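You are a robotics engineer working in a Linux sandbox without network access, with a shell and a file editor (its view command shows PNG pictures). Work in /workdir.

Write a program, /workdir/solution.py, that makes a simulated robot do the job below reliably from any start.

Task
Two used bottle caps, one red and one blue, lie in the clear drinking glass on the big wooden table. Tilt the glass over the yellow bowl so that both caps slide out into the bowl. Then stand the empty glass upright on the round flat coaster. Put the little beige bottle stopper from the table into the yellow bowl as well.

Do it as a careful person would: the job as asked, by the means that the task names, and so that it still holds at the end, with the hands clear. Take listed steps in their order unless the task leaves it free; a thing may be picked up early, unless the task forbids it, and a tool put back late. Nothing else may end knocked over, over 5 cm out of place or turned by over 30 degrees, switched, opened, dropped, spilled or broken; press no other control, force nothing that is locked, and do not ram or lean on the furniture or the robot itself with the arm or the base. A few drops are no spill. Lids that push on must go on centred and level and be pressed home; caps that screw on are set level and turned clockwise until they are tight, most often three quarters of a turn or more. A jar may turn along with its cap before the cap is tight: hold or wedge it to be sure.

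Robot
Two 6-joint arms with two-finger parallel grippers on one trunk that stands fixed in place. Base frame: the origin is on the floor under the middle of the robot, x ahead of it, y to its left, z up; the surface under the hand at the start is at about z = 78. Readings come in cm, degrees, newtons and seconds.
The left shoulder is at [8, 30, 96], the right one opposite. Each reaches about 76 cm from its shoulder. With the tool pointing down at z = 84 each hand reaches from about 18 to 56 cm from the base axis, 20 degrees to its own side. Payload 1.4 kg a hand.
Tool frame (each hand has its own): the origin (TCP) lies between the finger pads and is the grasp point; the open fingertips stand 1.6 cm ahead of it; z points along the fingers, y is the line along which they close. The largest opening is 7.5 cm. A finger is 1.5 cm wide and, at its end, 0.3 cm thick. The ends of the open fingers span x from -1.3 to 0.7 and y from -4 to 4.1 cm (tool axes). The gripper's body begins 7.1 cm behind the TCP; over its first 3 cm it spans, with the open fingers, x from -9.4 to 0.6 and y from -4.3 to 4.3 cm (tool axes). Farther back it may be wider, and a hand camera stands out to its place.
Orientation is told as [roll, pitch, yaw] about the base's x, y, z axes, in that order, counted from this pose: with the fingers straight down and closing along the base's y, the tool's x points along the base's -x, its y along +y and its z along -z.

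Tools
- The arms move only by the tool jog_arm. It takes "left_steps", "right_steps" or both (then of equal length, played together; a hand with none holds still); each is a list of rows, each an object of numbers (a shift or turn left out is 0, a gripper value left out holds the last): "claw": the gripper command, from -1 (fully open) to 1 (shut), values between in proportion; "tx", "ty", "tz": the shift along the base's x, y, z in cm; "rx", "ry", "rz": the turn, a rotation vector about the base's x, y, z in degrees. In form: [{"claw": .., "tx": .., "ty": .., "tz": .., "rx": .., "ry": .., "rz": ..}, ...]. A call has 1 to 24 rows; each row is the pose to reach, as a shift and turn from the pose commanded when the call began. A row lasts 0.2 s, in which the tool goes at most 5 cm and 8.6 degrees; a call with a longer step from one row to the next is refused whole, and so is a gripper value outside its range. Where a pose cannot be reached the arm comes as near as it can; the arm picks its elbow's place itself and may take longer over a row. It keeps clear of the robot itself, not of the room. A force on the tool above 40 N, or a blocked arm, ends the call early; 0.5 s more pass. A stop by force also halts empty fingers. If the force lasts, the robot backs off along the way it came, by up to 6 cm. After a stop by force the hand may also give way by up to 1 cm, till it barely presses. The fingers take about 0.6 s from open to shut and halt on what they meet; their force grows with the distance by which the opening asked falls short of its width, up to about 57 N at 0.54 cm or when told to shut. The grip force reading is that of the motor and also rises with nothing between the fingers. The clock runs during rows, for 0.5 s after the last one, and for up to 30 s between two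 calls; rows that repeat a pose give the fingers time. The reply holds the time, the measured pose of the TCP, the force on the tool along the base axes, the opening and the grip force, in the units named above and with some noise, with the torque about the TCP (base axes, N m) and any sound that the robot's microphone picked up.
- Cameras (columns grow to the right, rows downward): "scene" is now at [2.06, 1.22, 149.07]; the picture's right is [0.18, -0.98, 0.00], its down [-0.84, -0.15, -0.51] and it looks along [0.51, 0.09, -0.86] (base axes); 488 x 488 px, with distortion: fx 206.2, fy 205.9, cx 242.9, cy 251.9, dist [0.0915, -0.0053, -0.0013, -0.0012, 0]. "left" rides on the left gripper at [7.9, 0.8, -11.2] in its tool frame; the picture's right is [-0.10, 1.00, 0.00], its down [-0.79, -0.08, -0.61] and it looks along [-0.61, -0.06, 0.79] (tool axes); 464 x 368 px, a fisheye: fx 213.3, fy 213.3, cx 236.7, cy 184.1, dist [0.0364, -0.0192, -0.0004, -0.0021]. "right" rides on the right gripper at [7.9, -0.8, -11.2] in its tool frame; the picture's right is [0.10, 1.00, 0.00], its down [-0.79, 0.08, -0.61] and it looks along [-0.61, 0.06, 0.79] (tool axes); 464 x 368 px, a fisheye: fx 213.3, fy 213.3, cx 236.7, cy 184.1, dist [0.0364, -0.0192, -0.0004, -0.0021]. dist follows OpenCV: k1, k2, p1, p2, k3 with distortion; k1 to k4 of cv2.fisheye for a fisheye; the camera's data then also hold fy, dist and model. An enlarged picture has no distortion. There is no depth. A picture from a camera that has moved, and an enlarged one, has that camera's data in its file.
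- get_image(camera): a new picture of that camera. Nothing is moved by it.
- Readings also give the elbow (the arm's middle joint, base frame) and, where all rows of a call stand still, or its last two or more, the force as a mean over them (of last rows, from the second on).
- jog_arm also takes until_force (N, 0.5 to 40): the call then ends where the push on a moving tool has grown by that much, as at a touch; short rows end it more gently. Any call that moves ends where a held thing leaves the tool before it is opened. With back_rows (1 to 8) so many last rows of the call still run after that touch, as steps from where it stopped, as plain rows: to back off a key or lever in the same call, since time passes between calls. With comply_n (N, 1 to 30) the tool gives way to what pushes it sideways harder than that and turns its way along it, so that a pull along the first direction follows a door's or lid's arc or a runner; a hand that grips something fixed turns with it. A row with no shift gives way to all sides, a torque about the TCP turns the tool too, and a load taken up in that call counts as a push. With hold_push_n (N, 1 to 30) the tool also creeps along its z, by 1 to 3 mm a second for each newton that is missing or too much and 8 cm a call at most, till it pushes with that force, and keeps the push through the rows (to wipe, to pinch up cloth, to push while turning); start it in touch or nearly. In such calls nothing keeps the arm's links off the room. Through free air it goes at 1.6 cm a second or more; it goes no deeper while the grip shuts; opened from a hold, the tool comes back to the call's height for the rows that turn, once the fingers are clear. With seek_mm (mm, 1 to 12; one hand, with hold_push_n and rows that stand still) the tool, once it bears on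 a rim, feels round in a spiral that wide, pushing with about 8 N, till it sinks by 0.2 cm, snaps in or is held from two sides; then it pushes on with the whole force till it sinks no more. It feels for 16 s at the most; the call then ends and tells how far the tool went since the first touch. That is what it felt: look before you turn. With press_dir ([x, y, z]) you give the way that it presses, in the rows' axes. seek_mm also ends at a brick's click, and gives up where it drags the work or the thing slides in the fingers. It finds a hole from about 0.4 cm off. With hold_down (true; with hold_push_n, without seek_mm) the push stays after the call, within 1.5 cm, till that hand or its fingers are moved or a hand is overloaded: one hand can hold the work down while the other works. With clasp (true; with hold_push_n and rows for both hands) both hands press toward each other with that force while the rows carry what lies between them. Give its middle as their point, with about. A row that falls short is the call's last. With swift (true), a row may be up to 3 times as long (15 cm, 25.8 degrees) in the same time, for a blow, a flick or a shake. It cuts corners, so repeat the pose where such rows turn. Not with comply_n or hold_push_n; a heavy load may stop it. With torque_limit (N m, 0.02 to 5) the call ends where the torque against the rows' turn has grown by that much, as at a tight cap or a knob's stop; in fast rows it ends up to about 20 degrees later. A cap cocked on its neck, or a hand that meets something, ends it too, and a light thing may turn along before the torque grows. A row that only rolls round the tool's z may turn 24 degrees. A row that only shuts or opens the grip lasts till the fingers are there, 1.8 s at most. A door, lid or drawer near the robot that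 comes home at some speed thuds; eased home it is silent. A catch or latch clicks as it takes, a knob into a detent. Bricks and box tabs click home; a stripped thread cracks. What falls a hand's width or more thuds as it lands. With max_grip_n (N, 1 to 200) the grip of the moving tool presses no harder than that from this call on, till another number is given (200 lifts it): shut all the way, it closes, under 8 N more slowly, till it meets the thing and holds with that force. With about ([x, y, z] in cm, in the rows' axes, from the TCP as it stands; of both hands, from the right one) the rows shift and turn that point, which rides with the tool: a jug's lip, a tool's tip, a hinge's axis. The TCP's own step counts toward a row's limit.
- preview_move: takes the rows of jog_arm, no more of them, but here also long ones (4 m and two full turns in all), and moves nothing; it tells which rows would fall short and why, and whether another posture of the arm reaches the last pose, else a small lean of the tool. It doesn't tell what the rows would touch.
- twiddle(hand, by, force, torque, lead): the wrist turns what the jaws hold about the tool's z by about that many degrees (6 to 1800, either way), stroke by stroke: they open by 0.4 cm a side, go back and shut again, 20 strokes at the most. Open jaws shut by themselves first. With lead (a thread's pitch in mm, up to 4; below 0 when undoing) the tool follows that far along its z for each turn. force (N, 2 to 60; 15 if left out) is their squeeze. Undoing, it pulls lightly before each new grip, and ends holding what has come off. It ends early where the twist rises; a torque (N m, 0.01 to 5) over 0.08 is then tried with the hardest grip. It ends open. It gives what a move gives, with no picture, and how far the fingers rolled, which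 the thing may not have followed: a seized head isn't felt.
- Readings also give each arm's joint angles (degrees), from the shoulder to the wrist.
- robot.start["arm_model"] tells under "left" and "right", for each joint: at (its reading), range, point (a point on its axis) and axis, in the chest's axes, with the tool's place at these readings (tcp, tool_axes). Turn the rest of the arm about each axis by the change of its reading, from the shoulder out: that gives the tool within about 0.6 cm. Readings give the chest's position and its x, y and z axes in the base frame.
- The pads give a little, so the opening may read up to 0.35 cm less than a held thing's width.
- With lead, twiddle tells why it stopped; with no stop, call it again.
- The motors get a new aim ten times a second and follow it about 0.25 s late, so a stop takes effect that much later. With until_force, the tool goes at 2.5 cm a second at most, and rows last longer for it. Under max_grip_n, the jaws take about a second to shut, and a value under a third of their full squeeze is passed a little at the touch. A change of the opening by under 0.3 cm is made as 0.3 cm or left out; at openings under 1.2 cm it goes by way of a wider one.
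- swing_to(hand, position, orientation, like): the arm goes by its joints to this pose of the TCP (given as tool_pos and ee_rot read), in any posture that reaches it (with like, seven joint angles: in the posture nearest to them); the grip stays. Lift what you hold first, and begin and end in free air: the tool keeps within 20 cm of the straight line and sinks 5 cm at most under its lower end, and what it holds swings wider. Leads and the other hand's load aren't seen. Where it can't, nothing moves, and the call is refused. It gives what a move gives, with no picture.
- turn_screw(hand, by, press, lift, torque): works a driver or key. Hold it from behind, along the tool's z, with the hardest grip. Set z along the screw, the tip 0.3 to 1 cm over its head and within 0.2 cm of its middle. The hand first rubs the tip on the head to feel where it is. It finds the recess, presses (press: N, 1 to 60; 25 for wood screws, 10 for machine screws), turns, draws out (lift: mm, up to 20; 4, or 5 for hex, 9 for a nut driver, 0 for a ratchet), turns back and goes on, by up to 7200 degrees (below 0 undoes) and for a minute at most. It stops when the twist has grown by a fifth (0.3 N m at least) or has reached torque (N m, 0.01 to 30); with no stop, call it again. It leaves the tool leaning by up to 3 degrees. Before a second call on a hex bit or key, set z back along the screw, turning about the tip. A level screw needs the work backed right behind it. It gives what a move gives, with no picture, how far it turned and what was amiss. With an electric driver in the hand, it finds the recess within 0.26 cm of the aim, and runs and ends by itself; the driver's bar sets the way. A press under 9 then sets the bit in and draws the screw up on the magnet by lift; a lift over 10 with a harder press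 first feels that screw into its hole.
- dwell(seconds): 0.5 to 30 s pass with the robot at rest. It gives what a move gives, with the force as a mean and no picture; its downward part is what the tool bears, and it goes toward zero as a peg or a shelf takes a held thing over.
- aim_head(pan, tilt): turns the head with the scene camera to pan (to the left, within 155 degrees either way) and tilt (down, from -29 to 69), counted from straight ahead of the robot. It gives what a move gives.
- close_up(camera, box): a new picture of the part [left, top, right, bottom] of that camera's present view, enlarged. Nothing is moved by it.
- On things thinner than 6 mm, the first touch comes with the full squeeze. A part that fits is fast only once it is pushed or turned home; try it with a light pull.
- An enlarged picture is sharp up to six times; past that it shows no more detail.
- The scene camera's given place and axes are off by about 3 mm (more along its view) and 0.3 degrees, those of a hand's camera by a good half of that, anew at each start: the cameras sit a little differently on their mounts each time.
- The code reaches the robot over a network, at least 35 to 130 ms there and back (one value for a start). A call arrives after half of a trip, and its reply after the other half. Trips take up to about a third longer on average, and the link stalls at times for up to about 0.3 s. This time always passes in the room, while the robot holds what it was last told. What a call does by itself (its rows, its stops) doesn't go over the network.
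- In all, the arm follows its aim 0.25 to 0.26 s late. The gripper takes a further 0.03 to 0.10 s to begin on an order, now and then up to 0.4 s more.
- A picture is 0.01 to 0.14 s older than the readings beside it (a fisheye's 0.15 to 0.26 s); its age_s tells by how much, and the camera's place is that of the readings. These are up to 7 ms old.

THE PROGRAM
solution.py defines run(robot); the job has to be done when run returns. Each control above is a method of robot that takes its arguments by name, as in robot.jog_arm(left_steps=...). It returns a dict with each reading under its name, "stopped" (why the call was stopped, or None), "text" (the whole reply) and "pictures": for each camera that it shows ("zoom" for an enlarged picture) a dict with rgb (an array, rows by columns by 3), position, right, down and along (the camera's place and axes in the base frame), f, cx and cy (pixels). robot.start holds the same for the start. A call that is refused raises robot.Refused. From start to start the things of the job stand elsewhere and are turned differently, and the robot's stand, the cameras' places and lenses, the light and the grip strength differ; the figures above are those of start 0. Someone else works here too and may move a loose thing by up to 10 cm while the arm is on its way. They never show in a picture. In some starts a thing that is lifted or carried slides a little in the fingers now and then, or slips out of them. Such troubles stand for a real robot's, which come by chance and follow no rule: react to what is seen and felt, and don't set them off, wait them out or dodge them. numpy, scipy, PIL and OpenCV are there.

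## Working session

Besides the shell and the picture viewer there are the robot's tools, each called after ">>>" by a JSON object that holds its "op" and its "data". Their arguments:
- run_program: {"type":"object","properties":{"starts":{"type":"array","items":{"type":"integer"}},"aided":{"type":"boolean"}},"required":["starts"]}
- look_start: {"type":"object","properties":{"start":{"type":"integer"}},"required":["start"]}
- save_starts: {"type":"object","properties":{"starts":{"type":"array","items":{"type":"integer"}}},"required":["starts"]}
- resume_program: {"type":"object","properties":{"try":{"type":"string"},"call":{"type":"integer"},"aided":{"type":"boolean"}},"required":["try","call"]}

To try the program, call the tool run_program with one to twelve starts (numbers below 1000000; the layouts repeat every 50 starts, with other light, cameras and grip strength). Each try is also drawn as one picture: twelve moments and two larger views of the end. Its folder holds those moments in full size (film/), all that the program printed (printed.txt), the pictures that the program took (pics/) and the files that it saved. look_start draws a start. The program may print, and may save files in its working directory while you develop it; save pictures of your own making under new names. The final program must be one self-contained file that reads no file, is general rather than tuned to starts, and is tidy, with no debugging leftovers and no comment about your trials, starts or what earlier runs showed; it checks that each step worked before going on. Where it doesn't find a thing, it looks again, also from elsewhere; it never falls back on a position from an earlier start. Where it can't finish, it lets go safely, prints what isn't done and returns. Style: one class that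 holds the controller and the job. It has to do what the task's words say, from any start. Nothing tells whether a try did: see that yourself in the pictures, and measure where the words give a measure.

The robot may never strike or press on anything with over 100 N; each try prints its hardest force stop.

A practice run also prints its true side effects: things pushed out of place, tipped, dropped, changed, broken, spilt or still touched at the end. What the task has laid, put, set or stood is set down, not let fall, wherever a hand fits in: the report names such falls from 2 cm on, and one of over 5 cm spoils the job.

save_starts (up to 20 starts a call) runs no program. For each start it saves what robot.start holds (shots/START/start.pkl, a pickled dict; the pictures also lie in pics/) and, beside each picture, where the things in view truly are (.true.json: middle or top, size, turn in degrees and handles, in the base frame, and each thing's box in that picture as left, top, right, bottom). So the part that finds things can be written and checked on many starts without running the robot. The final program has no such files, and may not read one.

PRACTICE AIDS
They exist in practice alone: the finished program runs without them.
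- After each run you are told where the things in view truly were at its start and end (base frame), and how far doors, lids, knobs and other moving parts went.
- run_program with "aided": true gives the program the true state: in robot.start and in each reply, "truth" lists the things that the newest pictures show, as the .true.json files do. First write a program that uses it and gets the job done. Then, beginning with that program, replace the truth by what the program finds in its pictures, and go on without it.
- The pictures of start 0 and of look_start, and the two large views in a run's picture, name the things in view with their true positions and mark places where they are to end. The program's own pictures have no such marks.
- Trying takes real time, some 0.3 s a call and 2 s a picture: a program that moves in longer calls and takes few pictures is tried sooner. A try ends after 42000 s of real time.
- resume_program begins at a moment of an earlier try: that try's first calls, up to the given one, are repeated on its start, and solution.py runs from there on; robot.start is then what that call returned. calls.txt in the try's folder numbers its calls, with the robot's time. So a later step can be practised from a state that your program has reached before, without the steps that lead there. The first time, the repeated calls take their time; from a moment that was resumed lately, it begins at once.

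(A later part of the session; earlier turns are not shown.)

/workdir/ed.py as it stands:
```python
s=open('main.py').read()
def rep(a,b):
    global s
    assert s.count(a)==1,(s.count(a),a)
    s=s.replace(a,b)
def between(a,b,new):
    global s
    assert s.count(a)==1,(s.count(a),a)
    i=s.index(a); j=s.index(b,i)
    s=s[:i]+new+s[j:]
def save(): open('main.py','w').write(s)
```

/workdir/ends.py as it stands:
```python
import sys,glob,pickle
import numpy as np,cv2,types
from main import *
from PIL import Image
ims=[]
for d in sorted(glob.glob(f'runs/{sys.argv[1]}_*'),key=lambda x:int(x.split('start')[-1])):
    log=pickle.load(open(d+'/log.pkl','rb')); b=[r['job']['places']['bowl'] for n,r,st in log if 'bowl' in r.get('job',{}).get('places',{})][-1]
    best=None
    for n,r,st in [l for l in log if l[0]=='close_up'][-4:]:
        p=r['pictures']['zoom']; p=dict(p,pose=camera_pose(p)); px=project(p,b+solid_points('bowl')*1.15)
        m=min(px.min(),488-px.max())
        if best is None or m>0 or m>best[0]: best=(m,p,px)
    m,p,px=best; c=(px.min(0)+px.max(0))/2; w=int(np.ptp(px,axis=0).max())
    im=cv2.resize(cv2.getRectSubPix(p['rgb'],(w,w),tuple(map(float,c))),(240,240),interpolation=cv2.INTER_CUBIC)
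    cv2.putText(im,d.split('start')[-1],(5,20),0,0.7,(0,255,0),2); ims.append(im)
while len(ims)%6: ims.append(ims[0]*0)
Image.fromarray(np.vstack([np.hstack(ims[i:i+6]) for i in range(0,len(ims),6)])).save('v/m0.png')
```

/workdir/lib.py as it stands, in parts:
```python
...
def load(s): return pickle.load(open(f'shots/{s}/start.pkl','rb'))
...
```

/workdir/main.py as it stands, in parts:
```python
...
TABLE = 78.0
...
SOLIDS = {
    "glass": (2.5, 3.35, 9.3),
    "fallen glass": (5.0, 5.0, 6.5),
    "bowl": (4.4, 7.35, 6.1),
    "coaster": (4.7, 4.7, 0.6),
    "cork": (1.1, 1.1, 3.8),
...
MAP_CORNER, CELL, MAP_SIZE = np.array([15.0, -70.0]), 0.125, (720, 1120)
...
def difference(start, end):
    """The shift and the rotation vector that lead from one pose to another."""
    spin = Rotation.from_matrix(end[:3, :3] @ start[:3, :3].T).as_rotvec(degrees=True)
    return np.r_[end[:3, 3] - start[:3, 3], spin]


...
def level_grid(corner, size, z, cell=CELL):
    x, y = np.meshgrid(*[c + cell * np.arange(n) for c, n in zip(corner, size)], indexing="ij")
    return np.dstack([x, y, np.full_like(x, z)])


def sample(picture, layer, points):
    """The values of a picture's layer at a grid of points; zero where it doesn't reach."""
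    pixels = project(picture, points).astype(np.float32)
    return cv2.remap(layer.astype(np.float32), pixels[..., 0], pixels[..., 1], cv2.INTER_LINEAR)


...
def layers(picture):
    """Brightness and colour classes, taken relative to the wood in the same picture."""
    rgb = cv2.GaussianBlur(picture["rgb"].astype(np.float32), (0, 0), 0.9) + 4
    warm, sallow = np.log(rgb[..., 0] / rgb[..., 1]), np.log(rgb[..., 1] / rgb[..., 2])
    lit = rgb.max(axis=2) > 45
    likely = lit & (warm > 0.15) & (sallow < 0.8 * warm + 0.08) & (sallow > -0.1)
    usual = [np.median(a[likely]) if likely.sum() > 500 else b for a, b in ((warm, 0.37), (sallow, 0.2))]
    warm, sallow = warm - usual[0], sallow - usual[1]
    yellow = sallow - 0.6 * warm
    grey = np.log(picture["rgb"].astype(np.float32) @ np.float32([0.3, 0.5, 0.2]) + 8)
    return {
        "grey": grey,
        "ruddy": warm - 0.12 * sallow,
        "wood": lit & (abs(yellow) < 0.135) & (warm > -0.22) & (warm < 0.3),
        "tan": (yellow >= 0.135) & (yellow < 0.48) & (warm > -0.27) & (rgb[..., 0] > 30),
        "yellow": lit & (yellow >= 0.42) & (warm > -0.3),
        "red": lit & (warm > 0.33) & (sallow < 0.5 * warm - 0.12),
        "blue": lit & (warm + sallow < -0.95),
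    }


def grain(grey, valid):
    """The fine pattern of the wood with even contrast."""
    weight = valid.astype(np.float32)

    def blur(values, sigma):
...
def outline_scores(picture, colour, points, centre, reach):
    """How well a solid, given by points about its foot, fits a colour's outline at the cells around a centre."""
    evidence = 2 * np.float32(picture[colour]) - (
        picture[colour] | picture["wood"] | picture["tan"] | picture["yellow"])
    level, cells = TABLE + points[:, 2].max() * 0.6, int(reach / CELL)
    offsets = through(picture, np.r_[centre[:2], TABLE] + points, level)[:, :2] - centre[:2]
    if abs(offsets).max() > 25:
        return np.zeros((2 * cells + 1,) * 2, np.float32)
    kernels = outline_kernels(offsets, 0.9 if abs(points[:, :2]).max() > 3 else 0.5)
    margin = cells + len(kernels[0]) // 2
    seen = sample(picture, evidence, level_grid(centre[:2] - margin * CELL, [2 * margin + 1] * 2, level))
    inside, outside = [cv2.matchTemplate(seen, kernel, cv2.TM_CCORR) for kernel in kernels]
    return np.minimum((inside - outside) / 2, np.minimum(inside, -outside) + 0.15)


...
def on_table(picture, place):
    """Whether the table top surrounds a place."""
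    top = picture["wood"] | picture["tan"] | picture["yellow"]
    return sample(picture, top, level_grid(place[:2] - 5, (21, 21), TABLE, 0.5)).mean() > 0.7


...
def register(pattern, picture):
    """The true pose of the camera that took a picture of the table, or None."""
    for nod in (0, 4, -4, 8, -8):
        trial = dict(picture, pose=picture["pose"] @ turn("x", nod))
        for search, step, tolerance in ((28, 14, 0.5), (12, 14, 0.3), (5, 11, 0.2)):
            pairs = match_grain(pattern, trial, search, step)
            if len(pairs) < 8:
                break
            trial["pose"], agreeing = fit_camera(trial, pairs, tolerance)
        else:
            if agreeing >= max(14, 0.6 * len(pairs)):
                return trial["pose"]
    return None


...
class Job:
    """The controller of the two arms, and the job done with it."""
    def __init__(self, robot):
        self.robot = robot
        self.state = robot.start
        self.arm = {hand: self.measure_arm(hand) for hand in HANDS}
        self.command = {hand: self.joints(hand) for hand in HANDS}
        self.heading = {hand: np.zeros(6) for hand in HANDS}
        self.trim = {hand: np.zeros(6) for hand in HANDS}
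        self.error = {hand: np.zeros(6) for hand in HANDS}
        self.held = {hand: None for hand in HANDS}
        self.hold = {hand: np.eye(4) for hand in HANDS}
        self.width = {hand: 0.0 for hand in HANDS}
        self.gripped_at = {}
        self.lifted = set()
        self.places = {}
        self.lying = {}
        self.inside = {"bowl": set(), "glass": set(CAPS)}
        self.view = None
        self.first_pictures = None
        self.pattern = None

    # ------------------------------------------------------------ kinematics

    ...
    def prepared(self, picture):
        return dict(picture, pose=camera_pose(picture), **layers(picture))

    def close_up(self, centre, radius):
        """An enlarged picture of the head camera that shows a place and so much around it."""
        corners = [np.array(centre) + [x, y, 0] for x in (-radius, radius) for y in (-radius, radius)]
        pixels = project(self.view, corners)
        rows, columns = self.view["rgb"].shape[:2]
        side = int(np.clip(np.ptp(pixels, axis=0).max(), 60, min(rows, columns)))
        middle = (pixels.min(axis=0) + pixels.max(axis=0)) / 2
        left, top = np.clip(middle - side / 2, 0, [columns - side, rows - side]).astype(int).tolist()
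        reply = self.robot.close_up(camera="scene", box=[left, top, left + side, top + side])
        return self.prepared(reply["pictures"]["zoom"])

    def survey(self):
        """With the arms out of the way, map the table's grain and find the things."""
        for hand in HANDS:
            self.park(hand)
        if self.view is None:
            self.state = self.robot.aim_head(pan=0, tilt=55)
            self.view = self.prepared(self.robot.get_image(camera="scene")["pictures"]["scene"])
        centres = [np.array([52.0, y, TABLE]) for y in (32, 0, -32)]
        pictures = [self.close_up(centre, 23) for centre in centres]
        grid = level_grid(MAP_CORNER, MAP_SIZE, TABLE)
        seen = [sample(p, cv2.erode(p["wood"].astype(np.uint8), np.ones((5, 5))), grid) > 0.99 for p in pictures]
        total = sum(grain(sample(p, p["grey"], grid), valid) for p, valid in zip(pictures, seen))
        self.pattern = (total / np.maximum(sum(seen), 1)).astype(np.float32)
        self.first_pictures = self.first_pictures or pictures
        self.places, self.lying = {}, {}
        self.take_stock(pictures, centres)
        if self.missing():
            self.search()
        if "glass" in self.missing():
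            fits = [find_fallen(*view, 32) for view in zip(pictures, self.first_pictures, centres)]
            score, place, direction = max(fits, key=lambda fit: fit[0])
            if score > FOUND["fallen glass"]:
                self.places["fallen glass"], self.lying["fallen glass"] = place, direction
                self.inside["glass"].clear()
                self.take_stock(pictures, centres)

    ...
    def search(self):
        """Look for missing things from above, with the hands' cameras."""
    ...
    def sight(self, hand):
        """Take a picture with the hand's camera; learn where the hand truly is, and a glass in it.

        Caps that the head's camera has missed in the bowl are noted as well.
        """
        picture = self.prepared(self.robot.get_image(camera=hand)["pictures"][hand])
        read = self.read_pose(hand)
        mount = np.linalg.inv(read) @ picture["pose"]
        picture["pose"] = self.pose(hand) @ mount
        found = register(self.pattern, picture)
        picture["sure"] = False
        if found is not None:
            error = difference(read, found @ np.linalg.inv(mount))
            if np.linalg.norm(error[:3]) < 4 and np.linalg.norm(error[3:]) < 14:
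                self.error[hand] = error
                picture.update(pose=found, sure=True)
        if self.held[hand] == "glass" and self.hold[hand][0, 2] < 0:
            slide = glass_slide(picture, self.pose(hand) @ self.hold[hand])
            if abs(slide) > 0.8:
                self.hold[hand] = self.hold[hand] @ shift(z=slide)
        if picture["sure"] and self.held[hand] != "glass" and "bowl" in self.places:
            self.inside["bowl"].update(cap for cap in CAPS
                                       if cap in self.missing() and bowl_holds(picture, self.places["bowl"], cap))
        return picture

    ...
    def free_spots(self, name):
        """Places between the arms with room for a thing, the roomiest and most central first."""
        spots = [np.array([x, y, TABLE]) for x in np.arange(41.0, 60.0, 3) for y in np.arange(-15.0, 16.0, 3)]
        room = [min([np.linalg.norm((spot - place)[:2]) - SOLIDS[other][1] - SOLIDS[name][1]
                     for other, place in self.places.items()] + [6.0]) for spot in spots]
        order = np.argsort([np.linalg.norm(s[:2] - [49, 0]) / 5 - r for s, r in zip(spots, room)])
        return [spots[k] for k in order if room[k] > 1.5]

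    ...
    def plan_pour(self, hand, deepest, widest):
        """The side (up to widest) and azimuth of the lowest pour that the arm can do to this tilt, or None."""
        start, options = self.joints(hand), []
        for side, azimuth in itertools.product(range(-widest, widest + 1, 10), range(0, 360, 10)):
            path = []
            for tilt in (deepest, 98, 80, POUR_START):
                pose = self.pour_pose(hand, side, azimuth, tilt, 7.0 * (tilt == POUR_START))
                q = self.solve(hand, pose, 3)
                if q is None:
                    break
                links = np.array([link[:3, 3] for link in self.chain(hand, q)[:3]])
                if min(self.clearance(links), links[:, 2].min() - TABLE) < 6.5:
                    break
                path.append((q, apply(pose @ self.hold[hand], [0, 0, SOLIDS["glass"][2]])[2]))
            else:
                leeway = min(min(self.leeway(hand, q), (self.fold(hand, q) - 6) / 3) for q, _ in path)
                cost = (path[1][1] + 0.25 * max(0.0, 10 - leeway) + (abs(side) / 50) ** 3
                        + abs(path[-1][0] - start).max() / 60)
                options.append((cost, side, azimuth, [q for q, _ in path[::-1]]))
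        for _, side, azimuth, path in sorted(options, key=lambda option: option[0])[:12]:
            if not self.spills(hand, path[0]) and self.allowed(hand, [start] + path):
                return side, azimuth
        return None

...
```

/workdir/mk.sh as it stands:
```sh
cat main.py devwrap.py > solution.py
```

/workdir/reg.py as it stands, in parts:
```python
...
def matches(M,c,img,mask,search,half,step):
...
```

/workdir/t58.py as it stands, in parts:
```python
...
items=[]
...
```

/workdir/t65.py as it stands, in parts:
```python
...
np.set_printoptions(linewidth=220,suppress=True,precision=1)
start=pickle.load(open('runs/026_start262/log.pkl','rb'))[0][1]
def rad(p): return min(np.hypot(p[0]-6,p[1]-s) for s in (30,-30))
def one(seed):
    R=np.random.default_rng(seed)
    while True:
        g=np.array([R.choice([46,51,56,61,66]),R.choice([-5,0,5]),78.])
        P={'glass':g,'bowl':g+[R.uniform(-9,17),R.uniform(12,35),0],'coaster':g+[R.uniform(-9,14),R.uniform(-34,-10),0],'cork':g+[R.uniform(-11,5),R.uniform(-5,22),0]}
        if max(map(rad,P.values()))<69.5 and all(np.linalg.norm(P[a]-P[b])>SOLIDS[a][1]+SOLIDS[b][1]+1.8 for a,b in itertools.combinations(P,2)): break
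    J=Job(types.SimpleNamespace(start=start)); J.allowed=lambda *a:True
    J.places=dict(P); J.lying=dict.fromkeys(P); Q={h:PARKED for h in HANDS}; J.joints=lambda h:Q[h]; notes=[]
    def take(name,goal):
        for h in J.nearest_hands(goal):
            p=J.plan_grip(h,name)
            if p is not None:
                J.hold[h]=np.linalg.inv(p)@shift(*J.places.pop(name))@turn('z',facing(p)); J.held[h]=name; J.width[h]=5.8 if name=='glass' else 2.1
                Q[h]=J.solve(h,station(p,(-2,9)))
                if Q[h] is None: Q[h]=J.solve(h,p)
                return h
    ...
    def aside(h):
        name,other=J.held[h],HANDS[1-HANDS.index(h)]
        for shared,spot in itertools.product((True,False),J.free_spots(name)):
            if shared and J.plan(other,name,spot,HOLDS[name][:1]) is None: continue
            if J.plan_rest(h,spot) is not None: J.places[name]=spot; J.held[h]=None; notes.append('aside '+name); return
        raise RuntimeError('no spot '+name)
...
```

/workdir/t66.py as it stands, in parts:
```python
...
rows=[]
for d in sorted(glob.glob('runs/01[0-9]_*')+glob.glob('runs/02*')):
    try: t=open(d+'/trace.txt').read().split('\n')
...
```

```bash
cd /workdir; python - <<'E'
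exec(open('ed.py').read())
rep('''    """The true pose of the camera that took a picture of the table, or None."""''',
    '''    """The true pose of the camera that took a picture of the table, or None; a wide turn needs many matches."""''')
rep('''            if agreeing >= max(14, 0.6 * len(pairs)):
''','''            turned = np.linalg.norm(difference(picture["pose"], trial["pose"])[3:])
            if agreeing >= max(14, 0.6 * len(pairs), 8 * turned):
''')
rep('np.linalg.norm(error[:3]) < 4 and np.linalg.norm(error[3:]) < 14','np.linalg.norm(error[:3]) < 5.5 and np.linalg.norm(error[3:]) < 12')
rep('''        "blue": lit & (warm + sallow < -0.95),
    }
''','''        "blue": lit & (warm + sallow < -0.95),
    }


def table_top(picture):
    """The mask of the table top, with the bowl, the coaster and the cork on it."""
    return picture["wood"] | picture["tan"] | picture["yellow"]
''')
rep('''    evidence = 2 * np.float32(picture[colour]) - (
        picture[colour] | picture["wood"] | picture["tan"] | picture["yellow"])
''','''    evidence = 2 * np.float32(picture[colour]) - (picture[colour] | table_top(picture))
''')
rep('''    top = picture["wood"] | picture["tan"] | picture["yellow"]
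    return sample(picture, top, level_grid(place[:2] - 5, (21, 21), TABLE, 0.5)).mean() > 0.7
''','''    return sample(picture, table_top(picture), level_grid(place[:2] - 5, (21, 21), TABLE, 0.5)).mean() > 0.7


def edge_distances(pictures, grid):
    """How far each cell of the map is from the table's edge, or from anything large that covers the table."""
    top = sum(sample(picture, table_top(picture), grid) for picture in pictures) > 0.5
    _, labels, stats, _ = cv2.connectedComponentsWithStats(np.uint8(~top))
    small = stats[labels, cv2.CC_STAT_AREA] * CELL ** 2 < 150
    return cv2.distanceTransform(np.uint8(top | small), cv2.DIST_L2, 5) * CELL
''')
rep('''        self.pattern = None
''','''        self.pattern = None
        self.to_edge = None
''')
rep('''        self.first_pictures = self.first_pictures or pictures
''','''        self.to_edge = edge_distances(pictures, grid)
        self.first_pictures = self.first_pictures or pictures
''')
between('''        """Places between the arms with room for a thing''','''        order = np.argsort([np.linalg.norm(s[:2] - [49, 0])''','''        """Places between the arms with room for a thing, well on the table; the roomiest and most central first."""
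        def room_at(spot):
            cell = ((spot[:2] - MAP_CORNER) / CELL).astype(int)
            gaps = [np.linalg.norm((spot - place)[:2]) - SOLIDS[other][1] for other, place in self.places.items()]
            return min(min(gaps + [self.to_edge[tuple(cell)] - 5]) - SOLIDS[name][1], 6.0)

        spots = [np.array([x, y, TABLE]) for x in np.arange(41.0, 66.0, 3) for y in np.arange(-15.0, 16.0, 3)]
        room = [room_at(spot) for spot in spots]
''')
save()
E
diff main_v11.py main.py; awk 'length>120' main.py; cat ed.py
```

```text
228a229,233
> def table_top(picture):
>     """The mask of the table top, with the bowl, the coaster and the cork on it."""
>     return picture["wood"] | picture["tan"] | picture["yellow"]
> 
> 
266,267c271
<     evidence = 2 * np.float32(picture[colour]) - (
<         picture[colour] | picture["wood"] | picture["tan"] | picture["yellow"])
---
>     evidence = 2 * np.float32(picture[colour]) - (picture[colour] | table_top(picture))
325,326c329,337
<     top = picture["wood"] | picture["tan"] | picture["yellow"]
<     return sample(picture, top, level_grid(place[:2] - 5, (21, 21), TABLE, 0.5)).mean() > 0.7
---
>     return sample(picture, table_top(picture), level_grid(place[:2] - 5, (21, 21), TABLE, 0.5)).mean() > 0.7
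> 
> 
> def edge_distances(pictures, grid):
>     """How far each cell of the map is from the table's edge, or from anything large that covers the table."""
>     top = sum(sample(picture, table_top(picture), grid) for picture in pictures) > 0.5
>     _, labels, stats, _ = cv2.connectedComponentsWithStats(np.uint8(~top))
>     small = stats[labels, cv2.CC_STAT_AREA] * CELL ** 2 < 150
>     return cv2.distanceTransform(np.uint8(top | small), cv2.DIST_L2, 5) * CELL
514c525
<     """The true pose of the camera that took a picture of the table, or None."""
---
>     """The true pose of the camera that took a picture of the table, or None; a wide turn needs many matches."""
523c534,535
<             if agreeing >= max(14, 0.6 * len(pairs)):
---
>             turned = np.linalg.norm(difference(picture["pose"], trial["pose"])[3:])
>             if agreeing >= max(14, 0.6 * len(pairs), 8 * turned):
601a614
>         self.to_edge = None
849a863
>         self.to_edge = edge_distances(pictures, grid)
923c937
<             if np.linalg.norm(error[:3]) < 4 and np.linalg.norm(error[3:]) < 14:
---
>             if np.linalg.norm(error[:3]) < 5.5 and np.linalg.norm(error[3:]) < 12:
1075,1078c1089,1096
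<         """Places between the arms with room for a thing, the roomiest and most central first."""
<         spots = [np.array([x, y, TABLE]) for x in np.arange(41.0, 60.0, 3) for y in np.arange(-15.0, 16.0, 3)]
<         room = [min([np.linalg.norm((spot - place)[:2]) - SOLIDS[other][1] - SOLIDS[name][1]
<                      for other, place in self.places.items()] + [6.0]) for spot in spots]
---
>         """Places between the arms with room for a thing, well on the table; the roomiest and most central first."""
>         def room_at(spot):
>             cell = ((spot[:2] - MAP_CORNER) / CELL).astype(int)
>             gaps = [np.linalg.norm((spot - place)[:2]) - SOLIDS[other][1] for other, place in self.places.items()]
>             return min(min(gaps + [self.to_edge[tuple(cell)] - 5]) - SOLIDS[name][1], 6.0)
> 
>         spots = [np.array([x, y, TABLE]) for x in np.arange(41.0, 66.0, 3) for y in np.arange(-15.0, 16.0, 3)]
>         room = [room_at(spot) for spot in spots]
s=open('main.py').read()
def rep(a,b):
    global s
    assert s.count(a)==1,(s.count(a),a)
    s=s.replace(a,b)
def between(a,b,new):
    global s
    assert s.count(a)==1,(s.count(a),a)
    i=s.index(a); j=s.index(b,i)
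    s=s[:i]+new+s[j:]
def save(): open('main.py','w').write(s)
```

```bash
cd /workdir; cat > t71.py <<'E'
import pickle,types,glob
from main import *
np.set_printoptions(linewidth=220,suppress=True,precision=1)
grid=level_grid(MAP_CORNER,MAP_SIZE,TABLE); out=[]
for d in sorted(glob.glob('runs/01[0-9]_*')+glob.glob('runs/02*')):
    try: log=pickle.load(open(d+'/log.pkl','rb'))
    except Exception: continue
    J=Job(types.SimpleNamespace(start=log[0][1]))
    G=[t['centre'] for t in log[0][1].get('truth',[])+log[1][1].get('truth',[]) if 'glass' in t['name']]
    ks=[k for k in range(2,len(log)) if all(log[j][0]=='close_up' for j in (k-2,k-1,k)) and (k+1==len(log) or log[k+1][0]!='close_up')]
    if not G: continue
    for k in ks[:2]:
        pictures=[J.prepared(log[j][1]['pictures']['zoom']) for j in (k-2,k-1,k)]
        E=edge_distances(pictures,grid)
        spots=np.array([[x,y] for x in np.arange(41.,66,3) for y in np.arange(-15.,16,3)])
        v=np.minimum(E[tuple(((spots-MAP_CORNER)/CELL).astype(int).T)],14.5); exp=np.clip(spots[:,0]-(G[0][0]-19)+0.04*spots[:,1],0,14.5)
        out.append((float((v-exp).min()),float((v-exp).max()),d[5:],k,G[0][:2],spots[(v-exp).argmin()]))
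print(len(out))
for o in sorted(out,key=lambda o:o[0])[:8]: print(o)
for o in sorted(out,key=lambda o:-o[1])[:4]: print(o)
E
time python t71.py
sed -i "s/    J.places=dict(P); J.lying/    J.to_edge=np.maximum(level_grid(MAP_CORNER,MAP_SIZE,0)[...,0]-g[0]+19,0); J.places=dict(P); J.lying/" t65.py
sed -i "s/notes.append('aside '+name); return/notes.append('aside '+name+('' if shared else ' unshared')); return/" t65.py
time OMP_NUM_THREADS=1 python t65.py 600
```

```text
303
(-2.01, 0.0, '023_start228', 7, [46.0, 5.0], array([41., -6.]))
(-1.9361627197265623, 0.0, '023_start228', 27, [46.0, 5.0], array([41., -6.]))
(-1.7750000000000004, 0.0, '019_start178', 7, [46.0, 5.0], array([ 41., -15.]))
(-1.7503875732421879, 0.0, '019_start178', 28, [46.0, 5.0], array([ 41., -15.]))
(-1.5250000000000004, 0.0, '011_start28', 7, [46.0, 5.0], array([ 41., -15.]))
(-1.5250000000000004, 0.0, '011_start28', 57, [46.0, 5.0], array([ 41., -15.]))
(-1.2750000000000004, 0.0, '017_start168', 29, [46.0, 5.0], array([ 41., -15.]))
(-1.2503875732421879, 0.0, '017_start168', 7, [46.0, 5.0], array([ 41., -15.]))
(0.0, 2.3618995094299318, '028_start131', 7, [66.0, -5.0], array([ 41., -15.]))
(0.0, 2.3618995094299318, '028_start131', 59, [66.0, -5.0], array([ 41., -15.]))
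(0.0, 2.2138370418548585, '028_start331', 7, [66.0, -5.0], array([ 41., -15.]))
(0.0, 2.2138370418548585, '028_start331', 58, [66.0, -5.0], array([ 41., -15.]))
Counter({None: 598, 'no grip cork': 2}) Counter({'aside glass': 410, 'pour(70, 110)': 27, 'pour(70, 105)': 1, 'aside cork': 1})
156 no grip cork glass[66. -5.] r65 bowl[57.1  9.2] r55 coaster[ 58.7 -32.9] r53 cork[67.1 15.2] r63 ['aside glass']
525 no grip cork glass[61.  5.] r60 bowl[52.9 17.3] r49 coaster[ 54.1 -15.5] r50 cork[64.1 12.4] r61 []
real	1m4.615s
user	0m59.783s
sys	0m6.203s

real	1m38.563s
user	3m7.870s
sys	0m2.449s
```

```bash
cd /workdir; cp main.py main_v12.py; sed 's/range(-widest, widest + 1, 10)/(-90, -80, 80, 90)/' main.py > tmp_main.py; diff main.py tmp_main.py; cat tmp_main.py devwrap.py > solution.py; rm tmp_main.py; python -c "import solution"
```

```text
1228c1228
<         for side, azimuth in itertools.product(range(-widest, widest + 1, 10), range(0, 360, 10)):
---
>         for side, azimuth in itertools.product((-90, -80, 80, 90), range(0, 360, 10)):
```

>>> {"op": "run_program", "data": {"starts": [188,238,357,327,320,80], "aided": true}}

```text
start 188: the program ran to its end; ended at 190 s after 131 calls; force stops 0; side effects: none; picture: runs/029_start188/film.png
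truly, at the start (base frame, cm): ribbed glass middle [56.0, -5.0, 82.7], turned 90.0 degrees; enamel bowl middle [71.0, 11.1, 81.1], turned -109.0 degrees; cork coaster middle [52.8, -26.1, 78.3], turned -75.0 degrees; cork middle [46.6, -7.2, 79.9], turned 159.0 degrees
truly, at the end (base frame, cm): ribbed glass middle [53.4, -26.2, 83.3], turned 108.0 degrees; enamel bowl middle [71.0, 11.1, 81.1], turned -109.0 degrees; used crown cap middle [70.2, 12.6, 78.7], turned -169.0 degrees; cork coaster middle [52.8, -26.1, 78.3], turned -75.0 degrees; cork middle [69.9, 10.2, 79.5], turned 92.0 degrees
Done: the caps and the cork are in the bowl, and the glass stands on the coaster.

start 238: the program ran to its end; ended at 196 s after 134 calls; force stops 0; side effects: none; picture: runs/029_start238/film.png
truly, at the start (base frame, cm): ribbed glass middle [56.0, -5.0, 82.7], turned 90.0 degrees; enamel bowl middle [71.0, 11.1, 81.1], turned -109.0 degrees; cork coaster middle [52.8, -26.1, 78.3], turned -75.0 degrees; cork middle [46.6, -7.2, 79.9], turned 159.0 degrees
truly, at the end (base frame, cm): ribbed glass middle [53.4, -25.7, 83.3], turned 101.0 degrees; enamel bowl middle [71.0, 11.1, 81.1], turned -109.0 degrees; used crown cap middle [69.6, 11.2, 78.7], turned -110.0 degrees; used crown cap middle [72.5, 11.4, 78.7], turned -148.0 degrees; cork coaster middle [52.8, -26.1, 78.3], turned -75.0 degrees; cork middle [72.4, 8.6, 79.5], turned 111.0 degrees
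Done: the caps and the cork are in the bowl, and the glass stands on the coaster.

start 357: the program ran to its end; ended at 191 s after 132 calls; force stops 0; side effects: none; picture: runs/029_start357/film.png
truly, at the start (base frame, cm): ribbed glass middle [56.0, -5.0, 82.7], turned 90.0 degrees; enamel bowl middle [72.5, 22.2, 81.1], turned 119.0 degrees; cork coaster middle [49.2, -27.2, 78.3], turned 28.0 degrees; cork middle [49.6, -5.4, 79.9], turned -62.0 degrees
truly, at the end (base frame, cm): ribbed glass middle [50.2, -26.9, 83.3], turned 12.0 degrees; enamel bowl middle [72.4, 22.2, 81.1], turned 120.0 degrees; cork coaster middle [49.2, -27.2, 78.3], turned 28.0 degrees; cork middle [71.7, 21.9, 79.9], turned -77.0 degrees
Done: the caps and the cork are in the bowl, and the glass stands on the coaster.

start 327: the program ran to its end; ended at 199 s after 128 calls; force stops 0; side effects: none; picture: runs/029_start327/film.png
truly, at the start (base frame, cm): ribbed glass middle [56.0, -5.0, 82.7], turned 90.0 degrees; enamel bowl middle [71.0, 19.6, 81.1], turned -126.0 degrees; cork coaster middle [56.3, -19.6, 78.3], turned -20.0 degrees; cork middle [50.2, 13.7, 79.9], turned 94.0 degrees
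truly, at the end (base frame, cm): ribbed glass middle [56.7, -19.3, 83.3], turned 71.0 degrees; enamel bowl middle [71.0, 19.6, 81.1], turned -125.0 degrees; cork coaster middle [56.3, -19.6, 78.3], turned -20.0 degrees; cork middle [70.4, 20.9, 79.5], turned -113.0 degrees
Done: the caps and the cork are in the bowl, and the glass stands on the coaster.

start 320: the program ran to its end; ended at 196 s after 128 calls; force stops 0; side effects: none; picture: runs/029_start320/film.png
truly, at the start (base frame, cm): ribbed glass middle [56.0, -5.0, 82.7], turned 90.0 degrees; enamel bowl middle [67.7, 27.0, 81.1], turned 9.0 degrees; cork coaster middle [52.2, -35.0, 78.3], turned -8.0 degrees; cork middle [48.3, 14.6, 79.9], turned 82.0 degrees
truly, at the end (base frame, cm): ribbed glass middle [52.8, -35.3, 83.3], turned 52.0 degrees; enamel bowl middle [67.7, 27.0, 81.1], turned 9.0 degrees; used crown cap middle [66.7, 27.4, 78.7], turned -9.0 degrees; cork coaster middle [52.2, -35.0, 78.3], turned -8.0 degrees; cork middle [68.6, 26.8, 80.9], turned 97.0 degrees
Done: the caps and the cork are in the bowl, and the glass stands on the coaster.

start 80: the program ran to its end; ended at 185 s after 127 calls; force stops 0; side effects: none; picture: runs/029_start80/film.png
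truly, at the start (base frame, cm): ribbed glass middle [56.0, 0.0, 82.7], turned 90.0 degrees; enamel bowl middle [67.4, 22.5, 81.1], turned 73.0 degrees; cork coaster middle [49.3, -27.6, 78.3], turned -118.0 degrees; cork middle [48.7, 18.5, 79.9], turned 61.0 degrees
truly, at the end (base frame, cm): ribbed glass middle [49.6, -27.8, 83.3], turned 58.0 degrees; enamel bowl middle [67.4, 22.5, 81.1], turned 73.0 degrees; used crown cap middle [67.0, 21.2, 78.7], turned 105.0 degrees; used crown cap middle [67.5, 24.3, 78.7], turned 41.0 degrees; cork coaster middle [49.3, -27.6, 78.3], turned -118.0 degrees; cork middle [70.0, 22.1, 79.9], turned 85.0 degrees
Done: the caps and the cork are in the bowl, and the glass stands on the coaster.
```

```bash
cd /workdir; python ends.py 029; grep -h -E 'plan_pour|!!' runs/029_*/trace.txt; diff main.py main_v12.py && echo same; sh mk.sh; python -c "import solution"; grep -n 'range(-widest' solution.py
```

```text
25    plan_pour left 116 70 -> (-90,210) 
34 !! jog_arm None ['heard: thud']
25    plan_pour left 116 70 -> (-80,210) 
31 !! jog_arm None ['heard: thud, thud']
25    plan_pour left 116 70 -> (-80,200) 
31 !! jog_arm None ['heard: thud, thud']
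24    plan_pour left 116 70 -> (-80,210) 
24    plan_pour left 116 70 -> (80,140) 
30 !! jog_arm None ['heard: thud']
24    plan_pour left 116 70 -> (-80,200) 
30 !! jog_arm None ['heard: thud']
same
1228:        for side, azimuth in itertools.product(range(-widest, widest + 1, 10), range(0, 360, 10)):
```

View /workdir/v/m0.png

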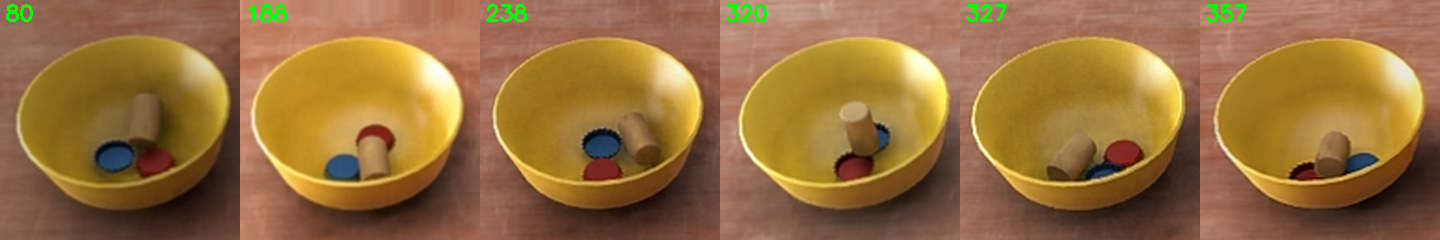

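>>> {"op": "run_program", "data": {"starts": [181,231,481,531,581,631,82,85,87,90,91,362], "aided": true}}

```text
start 181: the program ran to its end; ended at 197 s after 129 calls; force stops 0; side effects: none; picture: runs/030_start181/film.png
truly, at the start (base frame, cm): ribbed glass middle [66.0, -5.0, 82.7], turned 90.0 degrees; enamel bowl middle [58.3, 22.1, 81.1], turned 144.0 degrees; cork coaster middle [60.7, -16.7, 78.3], turned -107.0 degrees; cork middle [68.5, 2.6, 79.9], turned 166.0 degrees
truly, at the end (base frame, cm): ribbed glass middle [61.2, -16.7, 83.3], turned 72.0 degrees; enamel bowl middle [58.3, 22.1, 81.1], turned 144.0 degrees; used crown cap middle [60.7, 22.5, 78.7], turned -131.0 degrees; used crown cap middle [58.9, 19.6, 78.7], turned 114.0 degrees; cork coaster middle [60.7, -16.7, 78.3], turned -107.0 degrees; cork middle [59.4, 21.4, 80.1], turned -144.0 degrees
Done: the caps and the cork are in the bowl, and the glass stands on the coaster.

start 231: the program ran to its end; ended at 186 s after 126 calls; force stops 0; side effects: none; picture: runs/030_start231/film.png
truly, at the start (base frame, cm): ribbed glass middle [66.0, -5.0, 82.7], turned 90.0 degrees; enamel bowl middle [58.3, 22.1, 81.1], turned 144.0 degrees; cork coaster middle [60.7, -16.7, 78.3], turned -107.0 degrees; cork middle [68.5, 2.6, 79.9], turned 166.0 degrees
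truly, at the end (base frame, cm): ribbed glass middle [60.9, -16.6, 83.3], turned 73.0 degrees; enamel bowl middle [58.3, 22.1, 81.1], turned 144.0 degrees; used crown cap middle [59.1, 24.5, 78.7], turned 141.0 degrees; used crown cap middle [57.2, 19.7, 78.7], turned 28.0 degrees; cork coaster middle [60.7, -16.7, 78.3], turned -107.0 degrees; cork middle [59.6, 21.9, 79.5], turned -97.0 degrees
Done: the caps and the cork are in the bowl, and the glass stands on the coaster.

start 481: the program ran to its end; ended at 188 s after 130 calls; force stops 0; side effects: none; picture: runs/030_start481/film.png
truly, at the start (base frame, cm): ribbed glass middle [66.0, -5.0, 82.7], turned 90.0 degrees; enamel bowl middle [58.3, 22.1, 81.1], turned 144.0 degrees; cork coaster middle [60.7, -16.7, 78.3], turned -107.0 degrees; cork middle [68.5, 2.6, 79.9], turned 166.0 degrees
truly, at the end (base frame, cm): ribbed glass middle [61.2, -16.5, 83.3], turned 71.0 degrees; enamel bowl middle [58.3, 22.1, 81.1], turned 144.0 degrees; used crown cap middle [56.0, 22.1, 78.7], turned 83.0 degrees; used crown cap middle [57.6, 19.5, 78.7], turned -37.0 degrees; cork coaster middle [60.7, -16.7, 78.3], turned -107.0 degrees; cork middle [60.2, 21.7, 79.5], turned -96.0 degrees
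Done: the caps and the cork are in the bowl, and the glass stands on the coaster.

start 531: the program ran to its end; ended at 194 s after 130 calls; force stops 0; side effects: none; picture: runs/030_start531/film.png
truly, at the start (base frame, cm): ribbed glass middle [66.0, -5.0, 82.7], turned 90.0 degrees; enamel bowl middle [58.3, 22.1, 81.1], turned 144.0 degrees; cork coaster middle [60.7, -16.7, 78.3], turned -107.0 degrees; cork middle [68.5, 2.6, 79.9], turned 166.0 degrees
truly, at the end (base frame, cm): ribbed glass middle [61.3, -16.7, 83.3], turned 76.0 degrees; enamel bowl middle [58.3, 22.1, 81.1], turned 144.0 degrees; used crown cap middle [60.3, 22.3, 78.7], turned -15.0 degrees; used crown cap middle [57.1, 20.6, 78.7], turned -4.0 degrees; cork coaster middle [60.7, -16.7, 78.3], turned -107.0 degrees; cork middle [60.3, 22.3, 80.1], turned 95.0 degrees
Done: the caps and the cork are in the bowl, and the glass stands on the coaster.

start 581: the program ran to its end; ended at 196 s after 133 calls; force stops 0; side effects: none; picture: runs/030_start581/film.png
truly, at the start (base frame, cm): ribbed glass middle [66.0, -5.0, 82.7], turned 90.0 degrees; enamel bowl middle [58.3, 22.1, 81.1], turned 144.0 degrees; cork coaster middle [60.7, -16.7, 78.3], turned -107.0 degrees; cork middle [68.5, 2.6, 79.9], turned 166.0 degrees
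truly, at the end (base frame, cm): ribbed glass middle [60.1, -17.2, 83.3], turned 81.0 degrees; enamel bowl middle [58.3, 22.1, 81.1], turned 144.0 degrees; used crown cap middle [60.0, 20.6, 78.7], turned 4.0 degrees; used crown cap middle [57.7, 22.8, 78.7], turned 109.0 degrees; cork coaster middle [60.7, -16.7, 78.3], turned -107.0 degrees; cork middle [57.0, 22.6, 80.9], turned -179.0 degrees
Done: the caps and the cork are in the bowl, and the glass stands on the coaster.

start 631: the program ran to its end; ended at 194 s after 136 calls; force stops 0; side effects: none; picture: runs/030_start631/film.png
truly, at the start (base frame, cm): ribbed glass middle [66.0, -5.0, 82.7], turned 90.0 degrees; enamel bowl middle [58.3, 22.1, 81.1], turned 144.0 degrees; cork coaster middle [60.7, -16.7, 78.3], turned -107.0 degrees; cork middle [68.5, 2.6, 79.9], turned 166.0 degrees
truly, at the end (base frame, cm): ribbed glass middle [61.3, -16.5, 83.3], turned 68.0 degrees; enamel bowl middle [58.3, 22.1, 81.1], turned 144.0 degrees; used crown cap middle [59.4, 20.5, 79.2], turned 91.0 degrees; used crown cap middle [57.4, 19.6, 78.7], turned 136.0 degrees; cork coaster middle [60.7, -16.7, 78.3], turned -107.0 degrees; cork middle [56.7, 22.4, 80.3], turned -180.0 degrees
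Done: the caps and the cork are in the bowl, and the glass stands on the coaster.

start 82: the program ran to its end; ended at 187 s after 129 calls; force stops 0; side effects: none; picture: runs/030_start82/film.png
truly, at the start (base frame, cm): ribbed glass middle [51.0, 0.0, 82.7], turned 90.0 degrees; enamel bowl middle [51.1, 30.2, 81.1], turned 91.0 degrees; cork coaster middle [46.3, -31.9, 78.3], turned -32.0 degrees; cork middle [42.4, -3.2, 79.9], turned 15.0 degrees
truly, at the end (base frame, cm): ribbed glass middle [46.8, -32.1, 83.3], turned 63.0 degrees; enamel bowl middle [51.1, 30.2, 81.1], turned 91.0 degrees; used crown cap middle [49.3, 29.7, 78.7], turned -23.0 degrees; used crown cap middle [51.2, 27.5, 78.7], turned 81.0 degrees; cork coaster middle [46.3, -31.9, 78.3], turned -32.0 degrees; cork middle [53.0, 30.8, 79.5], turned 110.0 degrees
Done: the caps and the cork are in the bowl, and the glass stands on the coaster.

start 85: the program ran to its end; ended at 196 s after 140 calls; force stops 0; side effects: none; picture: runs/030_start85/film.png
truly, at the start (base frame, cm): ribbed glass middle [56.0, 0.0, 82.7], turned 90.0 degrees; enamel bowl middle [64.9, 26.4, 81.1], turned 166.0 degrees; cork coaster middle [62.4, -18.9, 78.3], turned -101.0 degrees; cork middle [50.4, 19.6, 79.9], turned 19.0 degrees
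truly, at the end (base frame, cm): ribbed glass middle [63.0, -18.7, 83.3], turned 61.0 degrees; enamel bowl middle [64.9, 26.4, 81.1], turned 166.0 degrees; used crown cap middle [63.9, 27.7, 78.7], turned -126.0 degrees; used crown cap middle [63.6, 24.8, 78.7], turned 125.0 degrees; cork coaster middle [62.4, -18.9, 78.3], turned -101.0 degrees; cork middle [66.8, 26.4, 80.3], turned 59.0 degrees
Done: the caps and the cork are in the bowl, and the glass stands on the coaster.

start 87: the program ran to its end; ended at 198 s after 129 calls; force stops 0; side effects: none; picture: runs/030_start87/film.png
truly, at the start (base frame, cm): ribbed glass middle [46.0, -5.0, 82.7], turned 90.0 degrees; enamel bowl middle [59.4, 18.2, 81.1], turned 32.0 degrees; cork coaster middle [55.8, -16.7, 78.3], turned -119.0 degrees; cork middle [36.5, 14.7, 79.9], turned 38.0 degrees
truly, at the end (base frame, cm): ribbed glass middle [56.6, -17.0, 83.3], turned 75.0 degrees; enamel bowl middle [59.4, 18.2, 81.1], turned 32.0 degrees; used crown cap middle [57.9, 17.6, 78.7], turned -56.0 degrees; used crown cap middle [61.5, 18.5, 78.7], turned 29.0 degrees; cork coaster middle [55.8, -16.7, 78.3], turned -119.0 degrees; cork middle [59.7, 18.1, 80.9], turned 52.0 degrees
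Done: the caps and the cork are in the bowl, and the glass stands on the coaster.

start 90: the program ran to its end; ended at 186 s after 132 calls; force stops 0; side effects: none; picture: runs/030_start90/film.png
truly, at the start (base frame, cm): ribbed glass middle [56.0, 5.0, 82.7], turned 90.0 degrees; enamel bowl middle [52.9, 33.5, 81.1], turned -13.0 degrees; cork coaster middle [54.5, -12.3, 78.3], turned -48.0 degrees; cork middle [47.4, 5.5, 79.9], turned 103.0 degrees
truly, at the end (base frame, cm): ribbed glass middle [54.7, -12.9, 83.3], turned 110.0 degrees; enamel bowl middle [52.9, 33.5, 81.1], turned -13.0 degrees; used crown cap middle [53.4, 35.9, 78.7], turned 25.0 degrees; used crown cap middle [50.2, 33.7, 78.7], turned 129.0 degrees; cork coaster middle [54.5, -12.3, 78.3], turned -48.0 degrees; cork middle [53.2, 33.4, 80.3], turned 140.0 degrees
Done: the caps and the cork are in the bowl, and the glass stands on the coaster.

start 91: the program ran to its end; ended at 141 s after 90 calls; force stops 0; side effects: none; picture: runs/030_start91/film.png
truly, at the start (base frame, cm): ribbed glass middle [56.0, 5.0, 82.7], turned 90.0 degrees; enamel bowl middle [49.5, 34.2, 81.1], turned -149.0 degrees; cork coaster middle [54.4, -15.0, 78.3], turned -1.0 degrees; cork middle [50.2, 15.1, 79.9], turned -86.0 degrees
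truly, at the end (base frame, cm): ribbed glass middle [54.8, -15.3, 83.3], turned 68.0 degrees; enamel bowl middle [49.5, 34.2, 81.1], turned -149.0 degrees; used crown cap middle [49.9, 34.6, 78.7], turned -7.0 degrees; used crown cap middle [47.4, 32.7, 78.7], turned -149.0 degrees; cork coaster middle [54.4, -15.0, 78.3], turned -1.0 degrees; cork middle [49.7, 34.2, 80.9], turned -62.0 degrees
Done: the caps and the cork are in the bowl, and the glass stands on the coaster.

start 362: the program ran to its end; ended at 196 s after 138 calls; force stops 0; side effects: none; picture: runs/030_start362/film.png
truly, at the start (base frame, cm): ribbed glass middle [56.0, 0.0, 82.7], turned 90.0 degrees; enamel bowl middle [62.6, 15.6, 81.1], turned -128.0 degrees; cork coaster middle [64.0, -10.4, 78.3], turned 88.0 degrees; cork middle [49.0, 1.8, 79.9], turned 87.0 degrees
truly, at the end (base frame, cm): ribbed glass middle [64.5, -10.4, 83.3], turned 31.0 degrees; enamel bowl middle [62.6, 15.6, 81.1], turned -128.0 degrees; used crown cap middle [63.7, 14.0, 78.7], turned -159.0 degrees; used crown cap middle [63.7, 16.9, 78.7], turned 92.0 degrees; cork coaster middle [64.0, -10.4, 78.3], turned 88.0 degrees; cork middle [62.9, 15.8, 80.9], turned 105.0 degrees
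Done: the caps and the cork are in the bowl, and the glass stands on the coaster.
```

```bash
cd /workdir; for d in runs/030_*; do echo $d unsure $(grep -c 'pic False' $d/trace.txt) $(grep touch_down $d/trace.txt | head -1 | cut -c1-60) '| maxrot' $(python - <<E
import re,numpy as np
e=np.array([[float(x) for x in m.split(',')] for m in re.findall(r'pic True \[(.*?)\]',open('$d/trace.txt').read())])
print(np.linalg.norm(e[:,3:],axis=1).max().round(1))
E
); done; grep -h '!!' runs/030_*/trace.txt | grep -v thud; cp main.py solution.py; python - <<'E'
import ast,re
src=open('solution.py').read(); t=ast.parse(src)
names=[n.name for n in ast.walk(t) if isinstance(n,ast.FunctionDef)]+[x.id for n in t.body if isinstance(n,ast.Assign) for g in n.targets for x in ast.walk(g) if isinstance(x,ast.Name)]
print('unused:',[n for n in names if len(re.findall(r'\b'+n+r'\b',src))<2], 'longest line',max(map(len,src.split('\n'))))
print([l for l in src.split('\n') if re.search(r'truth|open\(|pickle|debug',l)])
E
md5sum solution.py main_v12.py
```

```text
runs/030_start181 unsure 0 49 touch_down left P[58.83, 3.09, 82.59] 2.50 -> None [0. | maxrot 3.4
runs/030_start231 unsure 0 50 touch_down left P[61.66, -2.8, 82.63] 2.50 -> None [0. | maxrot 3.3
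runs/030_start362 unsure 0 54 touch_down left P[52.75, -5.54, 82.42] 2.50 -> None [0 | maxrot 6.7
runs/030_start481 unsure 0 53 touch_down left P[58.66, -2.79, 82.59] 2.50 -> None [0 | maxrot 3.4
runs/030_start531 unsure 0 50 touch_down left P[58.7, 3.12, 82.39] 2.50 -> None [0.3 | maxrot 3.3
runs/030_start581 unsure 0 51 touch_down left P[58.71, 0.17, 83.73] 2.50 -> None [0. | maxrot 3.7
runs/030_start631 unsure 0 50 touch_down left P[58.69, 0.18, 82.48] 2.50 -> None [0. | maxrot 3.4
runs/030_start82 unsure 0 50 touch_down left P[52.72, 0.18, 82.45] 2.50 -> None [0. | maxrot 4.5
runs/030_start85 unsure 0 52 touch_down left P[52.52, 0.3, 82.35] 2.50 -> None [0.2 | maxrot 3.6
runs/030_start87 unsure 0 41 touch_down left P[49.65, 0.19, 85.47] 2.50 -> None [0. | maxrot 2.3
runs/030_start90 unsure 0 40 touch_down left P[58.71, 3.15, 86.94] 2.50 -> None [0. | maxrot 7.1
runs/030_start91 unsure 0 52 touch_down left P[54.69, -14.34, 82.96] 2.50 -> None [ | maxrot 1.9
unused: ['__init__'] longest line 120
[]
21c30cb747944d510ca8385987a20943  solution.py
21c30cb747944d510ca8385987a20943  main_v12.py
```

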